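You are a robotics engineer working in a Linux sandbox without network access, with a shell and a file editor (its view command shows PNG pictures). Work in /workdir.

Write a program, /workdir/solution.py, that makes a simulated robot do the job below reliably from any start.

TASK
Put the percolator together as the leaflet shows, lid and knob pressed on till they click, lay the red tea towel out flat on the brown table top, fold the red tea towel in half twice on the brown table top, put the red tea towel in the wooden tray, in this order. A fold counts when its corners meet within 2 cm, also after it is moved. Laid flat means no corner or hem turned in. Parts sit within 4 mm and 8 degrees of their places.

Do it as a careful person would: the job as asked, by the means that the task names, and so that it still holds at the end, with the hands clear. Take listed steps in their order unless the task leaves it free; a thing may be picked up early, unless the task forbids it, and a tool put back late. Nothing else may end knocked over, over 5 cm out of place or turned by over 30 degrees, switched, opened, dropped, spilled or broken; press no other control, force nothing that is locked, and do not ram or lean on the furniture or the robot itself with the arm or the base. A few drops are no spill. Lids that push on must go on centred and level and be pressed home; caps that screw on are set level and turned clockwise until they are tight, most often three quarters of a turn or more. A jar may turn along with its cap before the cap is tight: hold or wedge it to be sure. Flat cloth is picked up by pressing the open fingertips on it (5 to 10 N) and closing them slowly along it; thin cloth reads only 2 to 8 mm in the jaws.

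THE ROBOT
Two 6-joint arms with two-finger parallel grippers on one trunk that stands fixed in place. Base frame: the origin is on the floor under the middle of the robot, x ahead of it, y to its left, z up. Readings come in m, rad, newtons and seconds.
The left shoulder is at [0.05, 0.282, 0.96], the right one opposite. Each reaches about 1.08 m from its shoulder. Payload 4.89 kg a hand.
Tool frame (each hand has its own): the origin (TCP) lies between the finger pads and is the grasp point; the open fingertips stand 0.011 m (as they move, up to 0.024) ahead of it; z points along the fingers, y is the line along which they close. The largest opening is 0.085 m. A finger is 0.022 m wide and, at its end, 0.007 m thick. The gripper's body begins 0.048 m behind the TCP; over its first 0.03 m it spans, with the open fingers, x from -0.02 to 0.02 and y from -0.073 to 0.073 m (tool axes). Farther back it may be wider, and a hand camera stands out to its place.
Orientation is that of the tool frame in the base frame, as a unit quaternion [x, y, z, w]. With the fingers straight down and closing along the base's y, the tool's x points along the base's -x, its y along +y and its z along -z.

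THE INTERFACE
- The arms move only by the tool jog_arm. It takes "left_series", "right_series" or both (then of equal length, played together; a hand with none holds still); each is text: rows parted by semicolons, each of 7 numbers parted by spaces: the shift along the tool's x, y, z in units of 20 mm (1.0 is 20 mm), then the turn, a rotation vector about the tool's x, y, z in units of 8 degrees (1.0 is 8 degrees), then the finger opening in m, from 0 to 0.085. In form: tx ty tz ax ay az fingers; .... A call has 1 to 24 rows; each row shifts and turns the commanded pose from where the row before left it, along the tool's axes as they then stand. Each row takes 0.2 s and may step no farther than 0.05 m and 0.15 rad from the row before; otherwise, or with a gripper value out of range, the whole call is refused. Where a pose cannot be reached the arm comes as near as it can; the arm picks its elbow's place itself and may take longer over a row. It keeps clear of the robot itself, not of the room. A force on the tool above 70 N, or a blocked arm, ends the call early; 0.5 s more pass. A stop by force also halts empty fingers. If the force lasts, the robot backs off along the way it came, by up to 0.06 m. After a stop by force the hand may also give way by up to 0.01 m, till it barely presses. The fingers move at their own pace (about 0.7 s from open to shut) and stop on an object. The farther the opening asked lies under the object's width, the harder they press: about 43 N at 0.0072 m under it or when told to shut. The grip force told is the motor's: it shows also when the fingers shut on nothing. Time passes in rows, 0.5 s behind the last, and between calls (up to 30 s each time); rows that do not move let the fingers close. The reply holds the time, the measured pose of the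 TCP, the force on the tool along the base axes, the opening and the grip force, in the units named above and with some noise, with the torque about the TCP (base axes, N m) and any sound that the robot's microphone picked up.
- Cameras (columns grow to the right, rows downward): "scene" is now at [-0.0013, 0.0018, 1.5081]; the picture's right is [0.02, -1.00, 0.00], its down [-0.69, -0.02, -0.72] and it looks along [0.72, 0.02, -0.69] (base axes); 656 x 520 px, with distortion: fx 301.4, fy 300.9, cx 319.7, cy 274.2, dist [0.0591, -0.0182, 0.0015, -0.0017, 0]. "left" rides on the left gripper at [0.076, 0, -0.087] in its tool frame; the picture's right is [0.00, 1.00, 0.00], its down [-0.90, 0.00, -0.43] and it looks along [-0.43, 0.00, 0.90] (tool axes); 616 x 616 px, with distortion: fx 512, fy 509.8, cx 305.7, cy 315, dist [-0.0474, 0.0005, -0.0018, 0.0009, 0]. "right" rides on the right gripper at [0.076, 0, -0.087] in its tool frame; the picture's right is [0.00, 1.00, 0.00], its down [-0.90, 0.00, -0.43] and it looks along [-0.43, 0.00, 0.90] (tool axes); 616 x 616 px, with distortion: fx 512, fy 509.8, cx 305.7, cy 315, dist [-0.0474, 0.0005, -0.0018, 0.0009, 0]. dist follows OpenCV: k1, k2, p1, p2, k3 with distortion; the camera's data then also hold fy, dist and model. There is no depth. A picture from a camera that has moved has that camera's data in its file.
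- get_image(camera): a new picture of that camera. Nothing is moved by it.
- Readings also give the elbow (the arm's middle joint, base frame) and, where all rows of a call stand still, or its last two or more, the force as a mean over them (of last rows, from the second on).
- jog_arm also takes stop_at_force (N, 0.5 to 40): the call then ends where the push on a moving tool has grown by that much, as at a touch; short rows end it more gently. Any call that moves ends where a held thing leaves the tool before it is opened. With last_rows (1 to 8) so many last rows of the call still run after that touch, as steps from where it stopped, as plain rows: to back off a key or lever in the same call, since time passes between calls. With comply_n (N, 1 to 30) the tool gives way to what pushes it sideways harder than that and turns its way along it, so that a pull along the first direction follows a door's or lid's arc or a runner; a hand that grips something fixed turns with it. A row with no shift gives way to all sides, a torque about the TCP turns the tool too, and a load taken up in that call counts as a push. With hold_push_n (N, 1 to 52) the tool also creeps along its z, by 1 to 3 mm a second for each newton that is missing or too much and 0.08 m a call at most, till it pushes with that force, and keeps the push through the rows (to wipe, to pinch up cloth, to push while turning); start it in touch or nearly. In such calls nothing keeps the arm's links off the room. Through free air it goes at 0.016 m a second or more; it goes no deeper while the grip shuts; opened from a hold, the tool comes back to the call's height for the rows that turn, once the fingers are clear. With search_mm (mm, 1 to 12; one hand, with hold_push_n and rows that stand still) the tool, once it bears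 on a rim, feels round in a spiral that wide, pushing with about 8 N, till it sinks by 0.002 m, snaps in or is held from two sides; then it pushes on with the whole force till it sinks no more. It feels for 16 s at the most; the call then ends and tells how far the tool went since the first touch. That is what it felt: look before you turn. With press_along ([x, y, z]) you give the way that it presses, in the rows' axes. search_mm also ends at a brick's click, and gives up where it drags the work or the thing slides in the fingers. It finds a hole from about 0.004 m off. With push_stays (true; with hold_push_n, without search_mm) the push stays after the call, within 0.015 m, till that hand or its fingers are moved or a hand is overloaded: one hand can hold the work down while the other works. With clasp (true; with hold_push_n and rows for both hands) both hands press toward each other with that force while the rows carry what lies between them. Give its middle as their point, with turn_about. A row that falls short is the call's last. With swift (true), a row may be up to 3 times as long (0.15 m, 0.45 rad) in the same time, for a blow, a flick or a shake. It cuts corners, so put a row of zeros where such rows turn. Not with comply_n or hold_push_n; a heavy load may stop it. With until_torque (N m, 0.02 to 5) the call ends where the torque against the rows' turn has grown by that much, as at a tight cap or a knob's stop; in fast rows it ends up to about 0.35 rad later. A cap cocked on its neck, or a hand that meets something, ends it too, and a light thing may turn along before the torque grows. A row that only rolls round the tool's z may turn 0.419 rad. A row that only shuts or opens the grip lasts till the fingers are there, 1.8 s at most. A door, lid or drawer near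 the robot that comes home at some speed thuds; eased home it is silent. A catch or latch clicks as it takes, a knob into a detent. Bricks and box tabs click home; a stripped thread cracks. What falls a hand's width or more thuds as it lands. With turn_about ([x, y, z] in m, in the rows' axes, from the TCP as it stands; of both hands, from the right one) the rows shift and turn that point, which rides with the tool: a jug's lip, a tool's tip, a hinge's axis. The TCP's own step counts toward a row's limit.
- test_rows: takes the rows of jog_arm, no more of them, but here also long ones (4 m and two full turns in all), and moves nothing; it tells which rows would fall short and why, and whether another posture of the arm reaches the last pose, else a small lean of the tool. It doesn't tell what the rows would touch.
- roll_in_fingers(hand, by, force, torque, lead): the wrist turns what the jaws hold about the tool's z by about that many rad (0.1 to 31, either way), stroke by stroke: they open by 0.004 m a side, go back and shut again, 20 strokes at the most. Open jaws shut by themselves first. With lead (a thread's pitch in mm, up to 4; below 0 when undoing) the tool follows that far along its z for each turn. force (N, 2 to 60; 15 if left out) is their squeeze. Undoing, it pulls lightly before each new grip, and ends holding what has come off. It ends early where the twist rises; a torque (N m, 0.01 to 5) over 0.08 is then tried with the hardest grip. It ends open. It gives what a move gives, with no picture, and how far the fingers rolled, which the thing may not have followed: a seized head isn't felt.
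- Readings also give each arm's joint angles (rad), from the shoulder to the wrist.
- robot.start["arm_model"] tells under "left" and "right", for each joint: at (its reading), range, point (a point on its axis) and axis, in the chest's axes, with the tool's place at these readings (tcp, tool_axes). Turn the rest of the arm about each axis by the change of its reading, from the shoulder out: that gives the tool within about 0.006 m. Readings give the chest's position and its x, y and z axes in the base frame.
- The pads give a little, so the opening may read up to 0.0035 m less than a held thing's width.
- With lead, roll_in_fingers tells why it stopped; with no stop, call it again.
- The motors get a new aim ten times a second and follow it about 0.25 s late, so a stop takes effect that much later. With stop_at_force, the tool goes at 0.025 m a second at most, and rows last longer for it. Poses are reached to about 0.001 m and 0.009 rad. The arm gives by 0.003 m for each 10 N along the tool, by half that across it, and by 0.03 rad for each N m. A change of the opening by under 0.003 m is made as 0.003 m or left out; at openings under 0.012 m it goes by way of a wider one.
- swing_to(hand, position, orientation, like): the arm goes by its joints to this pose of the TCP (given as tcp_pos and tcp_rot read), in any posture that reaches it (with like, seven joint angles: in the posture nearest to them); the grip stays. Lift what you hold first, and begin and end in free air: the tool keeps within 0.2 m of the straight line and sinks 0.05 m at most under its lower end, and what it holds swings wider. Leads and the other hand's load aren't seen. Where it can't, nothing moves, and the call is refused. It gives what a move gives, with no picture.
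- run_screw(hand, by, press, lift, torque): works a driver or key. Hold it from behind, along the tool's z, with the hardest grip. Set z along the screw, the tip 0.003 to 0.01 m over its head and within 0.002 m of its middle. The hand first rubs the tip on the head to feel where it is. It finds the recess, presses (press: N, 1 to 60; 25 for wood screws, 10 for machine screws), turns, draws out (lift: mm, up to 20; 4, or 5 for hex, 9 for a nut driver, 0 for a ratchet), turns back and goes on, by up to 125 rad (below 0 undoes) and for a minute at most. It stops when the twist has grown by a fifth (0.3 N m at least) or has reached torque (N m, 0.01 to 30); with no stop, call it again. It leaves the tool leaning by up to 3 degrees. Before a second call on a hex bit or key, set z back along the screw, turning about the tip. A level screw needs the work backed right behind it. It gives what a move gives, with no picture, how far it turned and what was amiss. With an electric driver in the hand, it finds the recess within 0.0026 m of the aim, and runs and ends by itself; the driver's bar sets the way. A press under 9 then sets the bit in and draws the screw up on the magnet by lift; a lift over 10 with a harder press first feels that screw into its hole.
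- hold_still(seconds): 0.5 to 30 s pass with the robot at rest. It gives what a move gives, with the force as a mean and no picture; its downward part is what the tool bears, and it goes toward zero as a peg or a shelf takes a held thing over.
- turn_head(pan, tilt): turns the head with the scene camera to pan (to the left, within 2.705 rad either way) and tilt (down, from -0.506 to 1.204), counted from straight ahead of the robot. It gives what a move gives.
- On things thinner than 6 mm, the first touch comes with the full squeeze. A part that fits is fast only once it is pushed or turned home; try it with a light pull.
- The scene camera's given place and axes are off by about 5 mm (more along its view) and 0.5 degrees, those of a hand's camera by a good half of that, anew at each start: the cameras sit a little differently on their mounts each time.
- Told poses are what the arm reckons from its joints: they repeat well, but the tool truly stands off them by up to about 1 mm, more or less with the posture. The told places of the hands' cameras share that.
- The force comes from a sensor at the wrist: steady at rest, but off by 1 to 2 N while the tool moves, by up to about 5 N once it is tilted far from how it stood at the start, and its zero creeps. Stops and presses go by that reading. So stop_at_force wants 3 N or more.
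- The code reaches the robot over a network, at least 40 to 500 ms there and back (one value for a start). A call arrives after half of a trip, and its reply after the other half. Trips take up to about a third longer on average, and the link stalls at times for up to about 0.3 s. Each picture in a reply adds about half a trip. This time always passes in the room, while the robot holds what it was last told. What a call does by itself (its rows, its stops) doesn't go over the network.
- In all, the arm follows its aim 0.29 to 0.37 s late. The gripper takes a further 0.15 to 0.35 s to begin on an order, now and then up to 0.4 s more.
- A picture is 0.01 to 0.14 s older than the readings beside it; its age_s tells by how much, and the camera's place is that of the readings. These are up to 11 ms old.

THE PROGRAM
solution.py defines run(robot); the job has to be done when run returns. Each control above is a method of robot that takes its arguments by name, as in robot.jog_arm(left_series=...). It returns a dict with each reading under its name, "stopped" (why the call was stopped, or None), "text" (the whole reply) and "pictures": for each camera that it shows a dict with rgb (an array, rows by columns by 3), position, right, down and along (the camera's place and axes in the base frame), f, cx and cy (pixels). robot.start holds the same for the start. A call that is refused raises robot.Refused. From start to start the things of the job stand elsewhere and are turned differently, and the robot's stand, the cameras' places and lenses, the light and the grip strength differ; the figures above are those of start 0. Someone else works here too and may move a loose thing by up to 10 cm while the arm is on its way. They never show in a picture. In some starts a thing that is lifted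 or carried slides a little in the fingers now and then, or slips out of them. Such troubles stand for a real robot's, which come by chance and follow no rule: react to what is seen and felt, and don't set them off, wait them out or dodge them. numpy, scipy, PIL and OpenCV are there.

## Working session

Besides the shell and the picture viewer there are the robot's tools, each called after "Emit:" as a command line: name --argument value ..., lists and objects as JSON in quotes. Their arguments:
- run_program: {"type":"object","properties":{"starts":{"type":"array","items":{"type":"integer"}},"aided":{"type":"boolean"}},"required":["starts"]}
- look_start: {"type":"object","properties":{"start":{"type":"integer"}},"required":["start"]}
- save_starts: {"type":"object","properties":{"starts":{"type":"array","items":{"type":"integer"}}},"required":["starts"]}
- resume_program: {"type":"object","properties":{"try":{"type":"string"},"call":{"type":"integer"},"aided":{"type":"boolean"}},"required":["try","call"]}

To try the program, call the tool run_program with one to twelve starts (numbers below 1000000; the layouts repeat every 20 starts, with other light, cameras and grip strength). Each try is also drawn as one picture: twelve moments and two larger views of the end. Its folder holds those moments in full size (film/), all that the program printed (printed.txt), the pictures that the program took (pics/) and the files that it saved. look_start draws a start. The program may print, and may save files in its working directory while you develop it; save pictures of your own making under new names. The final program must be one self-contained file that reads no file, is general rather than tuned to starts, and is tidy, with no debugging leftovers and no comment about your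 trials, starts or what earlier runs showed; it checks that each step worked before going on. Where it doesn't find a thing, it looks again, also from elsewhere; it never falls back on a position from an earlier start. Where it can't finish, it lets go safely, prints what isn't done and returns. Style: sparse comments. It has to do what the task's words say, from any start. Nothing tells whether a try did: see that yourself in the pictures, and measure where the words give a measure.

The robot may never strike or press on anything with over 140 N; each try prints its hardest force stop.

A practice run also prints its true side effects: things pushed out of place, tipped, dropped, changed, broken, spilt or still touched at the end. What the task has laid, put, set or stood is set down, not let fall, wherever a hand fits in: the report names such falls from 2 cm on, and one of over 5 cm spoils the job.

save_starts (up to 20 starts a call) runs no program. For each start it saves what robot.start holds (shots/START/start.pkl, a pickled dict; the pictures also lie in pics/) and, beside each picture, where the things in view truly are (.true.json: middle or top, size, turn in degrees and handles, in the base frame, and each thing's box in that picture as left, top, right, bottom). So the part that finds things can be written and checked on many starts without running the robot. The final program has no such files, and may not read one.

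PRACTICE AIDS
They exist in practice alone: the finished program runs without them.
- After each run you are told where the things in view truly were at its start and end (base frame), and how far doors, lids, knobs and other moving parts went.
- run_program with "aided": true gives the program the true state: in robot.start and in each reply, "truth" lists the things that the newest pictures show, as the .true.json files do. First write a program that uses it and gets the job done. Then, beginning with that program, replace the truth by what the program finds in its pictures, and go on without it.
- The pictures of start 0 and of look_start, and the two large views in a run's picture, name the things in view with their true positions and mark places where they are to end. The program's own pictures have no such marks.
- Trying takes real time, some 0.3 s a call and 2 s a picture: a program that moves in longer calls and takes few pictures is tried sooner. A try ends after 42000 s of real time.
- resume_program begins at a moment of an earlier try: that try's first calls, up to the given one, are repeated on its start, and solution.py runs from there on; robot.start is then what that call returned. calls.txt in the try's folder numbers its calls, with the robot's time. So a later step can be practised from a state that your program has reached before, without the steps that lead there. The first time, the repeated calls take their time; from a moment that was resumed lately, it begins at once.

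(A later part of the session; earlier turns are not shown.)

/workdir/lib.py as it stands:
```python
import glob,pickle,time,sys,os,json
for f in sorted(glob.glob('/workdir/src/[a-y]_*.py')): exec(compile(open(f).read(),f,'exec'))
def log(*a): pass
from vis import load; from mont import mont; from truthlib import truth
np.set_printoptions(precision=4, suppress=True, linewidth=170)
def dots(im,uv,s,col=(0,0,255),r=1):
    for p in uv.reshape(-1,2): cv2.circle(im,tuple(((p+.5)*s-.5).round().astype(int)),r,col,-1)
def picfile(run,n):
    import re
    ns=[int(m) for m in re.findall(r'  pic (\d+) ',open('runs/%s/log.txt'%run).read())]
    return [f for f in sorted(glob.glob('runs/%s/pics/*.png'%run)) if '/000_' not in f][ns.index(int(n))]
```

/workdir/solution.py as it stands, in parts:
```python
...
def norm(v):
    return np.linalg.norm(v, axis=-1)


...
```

Emit:
run_program --starts '[1012,1013,1014,1015,1016,1017,1018,1019,1020,1021,1022,1023]'

```text
start 1012: the program ran to its end; ended at 714 s after 330 calls; force stops 0; side effects: none; picture: runs/052_start1012/film.png
truly, at the start (base frame, m): percolator pot middle [0.906, -0.162, 0.802], turned -8.0 degrees; pump stem middle [0.942, -0.294, 0.798], turned 150.0 degrees; grounds basket middle [0.794, -0.286, 0.759], turned 161.0 degrees; spreader disc middle [0.751, -0.18, 0.747], turned -73.0 degrees; percolator lid middle [0.683, -0.287, 0.754], turned -166.0 degrees; lid knob middle [0.848, -0.389, 0.753], turned 48.0 degrees; red tea towel middle [0.842, 0.127, 0.758], its own corners [[0.746, 0.125, 0.744], [0.837, 0.179, 0.747], [0.995, 0.202, 0.741], [0.849, 0.03, 0.742]], 30% lying open; brown table top top [0.91, 0.1, 0.74], turned -90.0 degrees; wooden tray inside top [0.938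, 0.429, 0.744], turned -63.0 degrees
truly, at the end (base frame, m): percolator pot middle [0.906, -0.161, 0.802], turned -8.0 degrees; percolator lid middle [0.903, -0.161, 0.873], turned -161.0 degrees; lid knob middle [0.903, -0.161, 0.89], turned 62.0 degrees; red tea towel middle [0.925, 0.429, 0.748], its own corners [[0.809, 0.451, 0.749], [0.806, 0.453, 0.747], [0.807, 0.455, 0.745], [0.814, 0.442, 0.75]], 27% lying open; brown table top top [0.91, 0.1, 0.74], turned -90.0 degrees; wooden tray inside top [0.938, 0.429, 0.744], turned -63.0 degrees; leaflet middle [1.111, -0.32, 0.873], turned -89.0 degrees
Done.

start 1013: the program ran to its end; ended at 630 s after 296 calls; force stops 0; side effects: none; picture: runs/052_start1013/film.png
truly, at the start (base frame, m): percolator pot middle [0.844, -0.103, 0.802], turned -6.0 degrees; pump stem middle [0.876, 0.006, 0.798], turned 115.0 degrees; grounds basket middle [0.672, -0.21, 0.759], turned -80.0 degrees; spreader disc middle [0.84, -0.289, 0.747], turned -16.0 degrees; percolator lid middle [0.677, -0.072, 0.754], turned 78.0 degrees; lid knob middle [0.695, -0.29, 0.753], turned -128.0 degrees; red tea towel middle [0.938, 0.18, 0.758], its own corners [[0.842, 0.189, 0.741], [0.946, 0.221, 0.741], [1.087, 0.255, 0.741], [0.928, 0.081, 0.741]], 31% lying open; brown table top top [0.91, 0.2, 0.74], turned -90.0 degrees; wooden tray inside top [0.823, 0.461, 0.744], turned -115.0 degrees
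truly, at the end (base frame, m): percolator pot middle [0.847, -0.103, 0.802], turned -6.0 degrees; percolator lid middle [0.844, -0.103, 0.873], turned 72.0 degrees; lid knob middle [0.844, -0.103, 0.89], turned -116.0 degrees; red tea towel middle [0.82, 0.468, 0.748], its own corners [[0.767, 0.576, 0.748], [0.767, 0.573, 0.75], [0.763, 0.568, 0.751], [0.767, 0.574, 0.745]], 27% lying open; brown table top top [0.91, 0.2, 0.74], turned -90.0 degrees; wooden tray inside top [0.823, 0.461, 0.744], turned -115.0 degrees; leaflet middle [1.112, -0.25, 0.873], turned -90.0 degrees; wooden tray middle [0.823, 0.461, 0.755], turned -115.0 degrees
Done.

start 1014: the program ran to its end; ended at 581 s after 292 calls; force stops 0; side effects: none; picture: runs/052_start1014/film.png
truly, at the start (base frame, m): percolator pot middle [0.901, -0.19, 0.802], turned -12.0 degrees; pump stem middle [0.8, -0.059, 0.798], turned 68.0 degrees; grounds basket middle [0.863, -0.368, 0.759], turned 123.0 degrees; spreader disc middle [0.701, -0.041, 0.747], turned -87.0 degrees; percolator lid middle [0.709, -0.294, 0.754], turned -127.0 degrees; lid knob middle [0.875, -0.08, 0.753], turned -176.0 degrees; red tea towel middle [0.877, 0.115, 0.761], its own corners [[0.785, 0.114, 0.741], [0.883, 0.157, 0.745], [1.016, 0.194, 0.741], [0.861, 0.042, 0.741]], 25% lying open; brown table top top [0.91, 0.15, 0.74], turned -90.0 degrees; wooden tray inside top [0.841, 0.376, 0.744], turned -98.0 degrees
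truly, at the end (base frame, m): percolator pot middle [0.901, -0.19, 0.802], turned -12.0 degrees; percolator lid middle [0.898, -0.189, 0.873], turned -122.0 degrees; lid knob middle [0.898, -0.189, 0.89], turned -122.0 degrees; red tea towel middle [0.838, 0.383, 0.748], its own corners [[0.755, 0.462, 0.753], [0.753, 0.468, 0.745], [0.755, 0.463, 0.748], [0.754, 0.467, 0.75]], 27% lying open; brown table top top [0.91, 0.15, 0.74], turned -90.0 degrees; wooden tray inside top [0.841, 0.376, 0.744], turned -98.0 degrees; leaflet middle [1.117, -0.298, 0.873], turned -91.0 degrees; wooden tray middle [0.841, 0.376, 0.755], turned -98.0 degrees
Done.

start 1015: the program ran to its end; ended at 696 s after 318 calls; force stops 0; side effects: none; picture: runs/052_start1015/film.png
truly, at the start (base frame, m): percolator pot middle [0.802, -0.204, 0.802], turned 174.0 degrees; pump stem middle [0.657, 0.053, 0.798], turned -151.0 degrees; grounds basket middle [0.888, -0.45, 0.759], turned -70.0 degrees; spreader disc middle [0.685, -0.053, 0.747], turned 28.0 degrees; percolator lid middle [0.725, -0.394, 0.754], turned 33.0 degrees; lid knob middle [0.671, -0.207, 0.753], turned -172.0 degrees; red tea towel middle [0.901, 0.158, 0.759], its own corners [[0.801, 0.152, 0.741], [0.894, 0.202, 0.741], [1.053, 0.233, 0.741], [0.909, 0.085, 0.741]], 28% lying open; brown table top top [0.91, 0.1, 0.74], turned -90.0 degrees; wooden tray inside top [0.802, 0.432, 0.744], turned -86.0 degrees; wooden tray middle [0.802, 0.432, 0.755], turned -86.0 degrees
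truly, at the end (base frame, m): percolator pot middle [0.804, -0.203, 0.802], turned 174.0 degrees; percolator lid middle [0.807, -0.203, 0.873], turned 46.0 degrees; lid knob middle [0.807, -0.203, 0.89], turned -176.0 degrees; red tea towel middle [0.798, 0.44, 0.748], its own corners [[0.698, 0.498, 0.75], [0.7, 0.504, 0.745], [0.698, 0.506, 0.746], [0.698, 0.504, 0.748]], 27% lying open; brown table top top [0.91, 0.1, 0.74], turned -90.0 degrees; wooden tray inside top [0.802, 0.432, 0.744], turned -86.0 degrees; leaflet middle [1.071, -0.315, 0.873], turned -91.0 degrees; wooden tray middle [0.802, 0.432, 0.755], turned -86.0 degrees
Done.

start 1016: the program ran to its end; ended at 884 s after 395 calls; force stops 0; side effects: none; picture: runs/052_start1016/film.png
truly, at the start (base frame, m): percolator pot middle [0.821, -0.121, 0.802], turned -7.0 degrees; pump stem middle [0.646, -0.084, 0.798], turned -56.0 degrees; grounds basket middle [0.794, -0.273, 0.759], turned 162.0 degrees; spreader disc middle [0.901, -0.367, 0.747], turned 55.0 degrees; percolator lid middle [0.67, -0.258, 0.754], turned -27.0 degrees; lid knob middle [0.769, -0.405, 0.753], turned 76.0 degrees; red tea towel middle [0.88, 0.064, 0.756], its own corners [[0.806, 0.121, 0.741], [0.907, 0.094, 0.743], [1.058, 0.054, 0.741], [0.842, -0.041, 0.741]], 31% lying open; brown table top top [0.91, 0.1, 0.74], turned -90.0 degrees; wooden tray inside top [0.894, 0.363, 0.744], turned -64.0 degrees
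truly, at the end (base frame, m): percolator pot middle [0.821, -0.121, 0.802], turned -7.0 degrees; percolator lid middle [0.818, -0.121, 0.873], turned -21.0 degrees; lid knob middle [0.818, -0.121, 0.89], turned 97.0 degrees; red tea towel middle [0.881, 0.367, 0.748], its own corners [[0.769, 0.391, 0.747], [0.763, 0.39, 0.752], [0.765, 0.384, 0.755], [0.765, 0.393, 0.745]], 27% lying open; brown table top top [0.91, 0.1, 0.74], turned -90.0 degrees; wooden tray inside top [0.894, 0.363, 0.744], turned -64.0 degrees; leaflet middle [1.063, -0.286, 0.873], turned -89.0 degrees
Done.

start 1017: the program ran to its end; ended at 923 s after 431 calls; force stops 0; side effects: none; picture: runs/052_start1017/film.png
truly, at the start (base frame, m): percolator pot middle [0.894, -0.135, 0.802], turned -147.0 degrees; pump stem middle [0.918, -0.358, 0.798], turned 56.0 degrees; grounds basket middle [0.71, -0.087, 0.759], turned -144.0 degrees; spreader disc middle [0.736, -0.246, 0.747], turned -51.0 degrees; percolator lid middle [0.677, -0.37, 0.754], turned 42.0 degrees; lid knob middle [0.899, -0.291, 0.753], turned -2.0 degrees; red tea towel middle [0.909, 0.109, 0.757], its own corners [[0.831, 0.133, 0.741], [0.924, 0.156, 0.741], [1.052, 0.149, 0.741], [0.969, -0.046, 0.741]], 30% lying open; brown table top top [0.91, 0.1, 0.74], turned -90.0 degrees; wooden tray inside top [0.823, 0.402, 0.744], turned -91.0 degrees; wooden tray middle [0.823, 0.402, 0.755], turned -91.0 degrees
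truly, at the end (base frame, m): percolator pot middle [0.894, -0.134, 0.802], turned -148.0 degrees; percolator lid middle [0.896, -0.132, 0.873], turned 56.0 degrees; lid knob middle [0.896, -0.132, 0.89], turned 6.0 degrees; red tea towel middle [0.82, 0.406, 0.748], its own corners [[0.73, 0.482, 0.745], [0.727, 0.476, 0.752], [0.728, 0.483, 0.75], [0.728, 0.481, 0.747]], 26% lying open; brown table top top [0.91, 0.1, 0.74], turned -90.0 degrees; wooden tray inside top [0.823, 0.402, 0.744], turned -91.0 degrees; leaflet middle [1.122, -0.264, 0.873], turned -91.0 degrees; wooden tray middle [0.823, 0.402, 0.755], turned -91.0 degrees
Done.

start 1018: the program ran to its end; ended at 1025 s after 428 calls; force stops 0; side effects: none; picture: runs/052_start1018/film.png
truly, at the start (base frame, m): percolator pot middle [0.899, -0.135, 0.802], turned 59.0 degrees; pump stem middle [0.892, -0.412, 0.798], turned -172.0 degrees; grounds basket middle [0.674, -0.03, 0.759], turned -79.0 degrees; spreader disc middle [0.752, -0.062, 0.747], turned 90.0 degrees; percolator lid middle [0.685, -0.275, 0.754], turned -60.0 degrees; lid knob middle [0.753, -0.142, 0.753], turned 94.0 degrees; red tea towel middle [0.848, 0.111, 0.759], its own corners [[0.775, 0.118, 0.741], [0.865, 0.155, 0.744], [0.99, 0.15, 0.741], [0.84, -0.001, 0.741]], 27% lying open; wooden tray inside top [0.835, 0.462, 0.744], turned -103.0 degrees; wooden tray middle [0.835, 0.462, 0.755], turned -103.0 degrees
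truly, at the end (base frame, m): percolator pot middle [0.899, -0.135, 0.802], turned 61.0 degrees; percolator lid middle [0.898, -0.138, 0.873], turned -53.0 degrees; lid knob middle [0.898, -0.138, 0.89], turned 93.0 degrees; red tea towel middle [0.831, 0.467, 0.748], its own corners [[0.757, 0.559, 0.745], [0.754, 0.552, 0.757], [0.754, 0.558, 0.752], [0.755, 0.557, 0.75]], 27% lying open; brown table top top [0.91, 0.1, 0.74], turned -90.0 degrees; wooden tray inside top [0.835, 0.462, 0.744], turned -103.0 degrees; leaflet middle [1.106, -0.295, 0.873], turned -88.0 degrees; wooden tray middle [0.835, 0.462, 0.755], turned -103.0 degrees
Done.

start 1019: the program ran to its end; ended at 810 s after 343 calls; force stops 0; side effects: none; picture: runs/052_start1019/film.png
truly, at the start (base frame, m): percolator pot middle [0.89, -0.126, 0.802], turned -76.0 degrees; pump stem middle [0.736, -0.314, 0.798], turned -31.0 degrees; grounds basket middle [0.647, -0.228, 0.759], turned 76.0 degrees; spreader disc middle [0.738, -0.066, 0.747], turned 42.0 degrees; percolator lid middle [0.903, -0.369, 0.754], turned 58.0 degrees; lid knob middle [0.816, -0.265, 0.753], turned 61.0 degrees; red tea towel middle [0.872, 0.203, 0.757], its own corners [[0.776, 0.202, 0.741], [0.86, 0.259, 0.743], [1.03, 0.262, 0.741], [0.875, 0.087, 0.741]], 31% lying open; brown table top top [0.91, 0.15, 0.74], turned -90.0 degrees; wooden tray inside top [0.9, 0.527, 0.744], turned -69.0 degrees
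truly, at the end (base frame, m): percolator pot middle [0.889, -0.126, 0.802], turned -77.0 degrees; percolator lid middle [0.889, -0.123, 0.873], turned 74.0 degrees; lid knob middle [0.889, -0.123, 0.89], turned 66.0 degrees; red tea towel middle [0.885, 0.529, 0.748], its own corners [[0.771, 0.565, 0.746], [0.774, 0.562, 0.757], [0.774, 0.56, 0.758], [0.773, 0.563, 0.745]], 27% lying open; brown table top top [0.91, 0.15, 0.74], turned -90.0 degrees; wooden tray inside top [0.9, 0.527, 0.744], turned -69.0 degrees; leaflet middle [1.095, -0.299, 0.873], turned -87.0 degrees
Done.

start 1020: the program ran to its end; ended at 932 s after 426 calls; force stops 0; side effects: none; picture: runs/052_start1020/film.png
truly, at the start (base frame, m): percolator pot middle [0.918, -0.2, 0.802], turned 0.0 degrees; pump stem middle [0.712, -0.254, 0.798], turned -54.0 degrees; grounds basket middle [0.946, -0.402, 0.759], turned -149.0 degrees; spreader disc middle [0.659, -0.014, 0.747], turned -9.0 degrees; percolator lid middle [0.713, -0.374, 0.754], turned 22.0 degrees; lid knob middle [0.924, -0.32, 0.753], turned 26.0 degrees; red tea towel middle [0.885, 0.067, 0.759], its own corners [[0.805, 0.096, 0.741], [0.902, 0.114, 0.743], [1.059, 0.069, 0.741], [0.885, -0.024, 0.741]], 28% lying open; brown table top top [0.91, 0.1, 0.74], turned -90.0 degrees; wooden tray inside top [0.839, 0.455, 0.744], turned -89.0 degrees
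truly, at the end (base frame, m): percolator pot middle [0.918, -0.201, 0.802], turned 1.0 degrees; percolator lid middle [0.916, -0.201, 0.873], turned 33.0 degrees; lid knob middle [0.916, -0.201, 0.89], turned -5.0 degrees; red tea towel middle [0.836, 0.459, 0.748], its own corners [[0.74, 0.53, 0.745], [0.74, 0.523, 0.752], [0.74, 0.531, 0.748], [0.741, 0.528, 0.747]], 26% lying open; brown table top top [0.91, 0.1, 0.74], turned -90.0 degrees; wooden tray inside top [0.839, 0.455, 0.744], turned -89.0 degrees; leaflet middle [1.114, -0.34, 0.873], turned -90.0 degrees; wooden tray middle [0.839, 0.455, 0.755], turned -89.0 degrees
Done.

start 1021: the program ran to its end; ended at 792 s after 364 calls; force stops 0; side effects: none; picture: runs/052_start1021/film.png
truly, at the start (base frame, m): percolator pot middle [0.89, -0.154, 0.802], turned 15.0 degrees; pump stem middle [0.679, -0.368, 0.798], turned 80.0 degrees; grounds basket middle [0.731, -0.15, 0.759], turned -109.0 degrees; spreader disc middle [0.725, -0.057, 0.747], turned 97.0 degrees; percolator lid middle [0.926, -0.351, 0.754], turned 108.0 degrees; lid knob middle [0.683, -0.253, 0.753], turned 30.0 degrees; red tea towel middle [0.915, 0.123, 0.758], its own corners [[0.814, 0.126, 0.741], [0.916, 0.17, 0.741], [1.091, 0.172, 0.741], [0.908, 0.026, 0.741]], 29% lying open; brown table top top [0.91, 0.1, 0.74], turned -90.0 degrees; wooden tray inside top [0.926, 0.482, 0.744], turned -87.0 degrees
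truly, at the end (base frame, m): percolator pot middle [0.89, -0.154, 0.802], turned 15.0 degrees; percolator lid middle [0.887, -0.155, 0.873], turned 121.0 degrees; lid knob middle [0.887, -0.155, 0.89], turned 33.0 degrees; red tea towel middle [0.923, 0.49, 0.748], its own corners [[0.823, 0.554, 0.748], [0.822, 0.556, 0.747], [0.823, 0.556, 0.745], [0.823, 0.545, 0.75]], 26% lying open; brown table top top [0.91, 0.1, 0.74], turned -90.0 degrees; wooden tray inside top [0.926, 0.482, 0.744], turned -87.0 degrees; leaflet middle [1.115, -0.3, 0.873], turned -89.0 degrees
Done.

start 1022: the program ran to its end; ended at 851 s after 399 calls; force stops 0; side effects: none; picture: runs/052_start1022/film.png
truly, at the start (base frame, m): percolator pot middle [0.853, -0.156, 0.802], turned 73.0 degrees; pump stem middle [0.789, -0.314, 0.798], turned -2.0 degrees; grounds basket middle [0.666, -0.345, 0.759], turned -71.0 degrees; spreader disc middle [0.729, -0.121, 0.747], turned 3.0 degrees; percolator lid middle [0.767, -0.409, 0.754], turned 93.0 degrees; lid knob middle [0.695, -0.249, 0.753], turned 179.0 degrees; red tea towel middle [0.868, 0.134, 0.762], its own corners [[0.782, 0.153, 0.741], [0.883, 0.175, 0.741], [1.019, 0.17, 0.742], [0.856, 0.062, 0.741]], 21% lying open; wooden tray inside top [0.845, 0.449, 0.744], turned -118.0 degrees
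truly, at the end (base frame, m): percolator pot middle [0.855, -0.159, 0.802], turned 74.0 degrees; percolator lid middle [0.854, -0.161, 0.873], turned 112.0 degrees; lid knob middle [0.854, -0.161, 0.89], turned -177.0 degrees; red tea towel middle [0.836, 0.459, 0.748], its own corners [[0.785, 0.567, 0.745], [0.782, 0.562, 0.752], [0.786, 0.567, 0.75], [0.785, 0.569, 0.749]], 27% lying open; brown table top top [0.91, 0.1, 0.74], turned -90.0 degrees; wooden tray inside top [0.845, 0.449, 0.744], turned -118.0 degrees; leaflet middle [1.114, -0.295, 0.873], turned -88.0 degrees; wooden tray middle [0.845, 0.449, 0.755], turned -118.0 degrees
Done.

start 1023: the program ran to its end; ended at 599 s after 282 calls; force stops 0; side effects: none; picture: runs/052_start1023/film.png
truly, at the start (base frame, m): percolator pot middle [0.928, -0.189, 0.802], turned -78.0 degrees; pump stem middle [0.8, -0.069, 0.798], turned -72.0 degrees; grounds basket middle [0.894, -0.329, 0.759], turned -173.0 degrees; spreader disc middle [0.698, -0.061, 0.747], turned -41.0 degrees; percolator lid middle [0.686, -0.38, 0.754], turned -41.0 degrees; lid knob middle [0.809, -0.163, 0.753], turned -136.0 degrees; red tea towel middle [0.848, 0.129, 0.758], its own corners [[0.765, 0.14, 0.741], [0.853, 0.179, 0.741], [0.994, 0.188, 0.741], [0.893, 0.044, 0.741]], 29% lying open; wooden tray inside top [0.886, 0.357, 0.744], turned -92.0 degrees
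truly, at the end (base frame, m): percolator pot middle [0.927, -0.189, 0.802], turned -78.0 degrees; percolator lid middle [0.926, -0.187, 0.873], turned -30.0 degrees; lid knob middle [0.926, -0.187, 0.89], turned -140.0 degrees; red tea towel middle [0.887, 0.365, 0.748], its own corners [[0.793, 0.432, 0.752], [0.795, 0.441, 0.745], [0.794, 0.44, 0.747], [0.794, 0.438, 0.748]], 26% lying open; brown table top top [0.91, 0.1, 0.74], turned -90.0 degrees; wooden tray inside top [0.886, 0.357, 0.744], turned -92.0 degrees; leaflet middle [1.115, -0.338, 0.873], turned -88.0 degrees
Done.
```

```bash
cd /workdir
python3 - <<'E'
import numpy as np
C={1012:[[0.809,0.451,0.749],[0.806,0.453,0.747],[0.807,0.455,0.745],[0.814,0.442,0.75]],
1013:[[0.767,0.576,0.748],[0.767,0.573,0.75],[0.763,0.568,0.751],[0.767,0.574,0.745]],
1014:[[0.755,0.462,0.753],[0.753,0.468,0.745],[0.755,0.463,0.748],[0.754,0.467,0.75]],
1015:[[0.698,0.498,0.75],[0.7,0.504,0.745],[0.698,0.506,0.746],[0.698,0.504,0.748]],
1016:[[0.769,0.391,0.747],[0.763,0.39,0.752],[0.765,0.384,0.755],[0.765,0.393,0.745]],
1017:[[0.73,0.482,0.745],[0.727,0.476,0.752],[0.728,0.483,0.75],[0.728,0.481,0.747]],
1018:[[0.757,0.559,0.745],[0.754,0.552,0.757],[0.754,0.558,0.752],[0.755,0.557,0.75]],
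1019:[[0.771,0.565,0.746],[0.774,0.562,0.757],[0.774,0.56,0.758],[0.773,0.563,0.745]],
1020:[[0.74,0.53,0.745],[0.74,0.523,0.752],[0.74,0.531,0.748],[0.741,0.528,0.747]],
1021:[[0.823,0.554,0.748],[0.822,0.556,0.747],[0.823,0.556,0.745],[0.823,0.545,0.75]],
1022:[[0.785,0.567,0.745],[0.782,0.562,0.752],[0.786,0.567,0.75],[0.785,0.569,0.749]],
1023:[[0.793,0.432,0.752],[0.795,0.441,0.745],[0.794,0.44,0.747],[0.794,0.438,0.748]]}
for k,c in C.items():
    c=np.array(c); print(k, round(1000*np.linalg.norm(c[:,None]-c,axis=2).max(),1))
E
cat t52.py; python3 t52.py 052; for d in runs/052_*; do echo $d $(cat $d/printed.txt | tr '\n' ' ' | cut -c1-200); done
```

```text
1012 15.6
1013 9.4
1014 10.2
1015 8.9
1016 13.5
1017 9.7
1018 14.2
1019 13.4
1020 9.9
1021 12.1
1022 9.1
1023 11.6
# last left-hand picture of each run, as a plan round the tray
from lib import *
ims=[]
for d in sorted(glob.glob('runs/%s_start*'%sys.argv[1])):
    fs=[f for f in sorted(glob.glob(d+'/pics/*_left.png')) if '/000_' not in f]
    if not fs: continue
    v=hand_view(load(fs[-1]),camera_seat(load(d+'/pics/000_left.png')),OPEN)
    s=see_towel([v],0.012); c=s.centre
    xs,ys=np.meshgrid(np.linspace(0.14,-0.14,400),np.linspace(0.14,-0.14,400),indexing='ij')
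    uv=v.project(np.dstack([c[0]+xs,c[1]+ys,np.full(xs.shape,TABLE+0.01)])).astype(np.float32)
    im=cv2.remap(v.rgb,uv,None,cv2.INTER_CUBIC)[:,:,::-1].copy(); cv2.putText(im,d[-4:],(5,20),0,0.7,(255,255,255),2); ims.append(im)
while len(ims)%4: ims.append(ims[0]*0)
cv2.imwrite('v/a.png',np.vstack([np.hstack(ims[i:i+4]) for i in range(0,len(ims),4)]))
runs/052_start1012 Done.
runs/052_start1013 Done.
runs/052_start1014 Done.
runs/052_start1015 Done.
runs/052_start1016 Done.
runs/052_start1017 Done.
runs/052_start1018 Done.
runs/052_start1019 Done.
runs/052_start1020 Done.
runs/052_start1021 Done.
runs/052_start1022 Done.
runs/052_start1023 Done.
```

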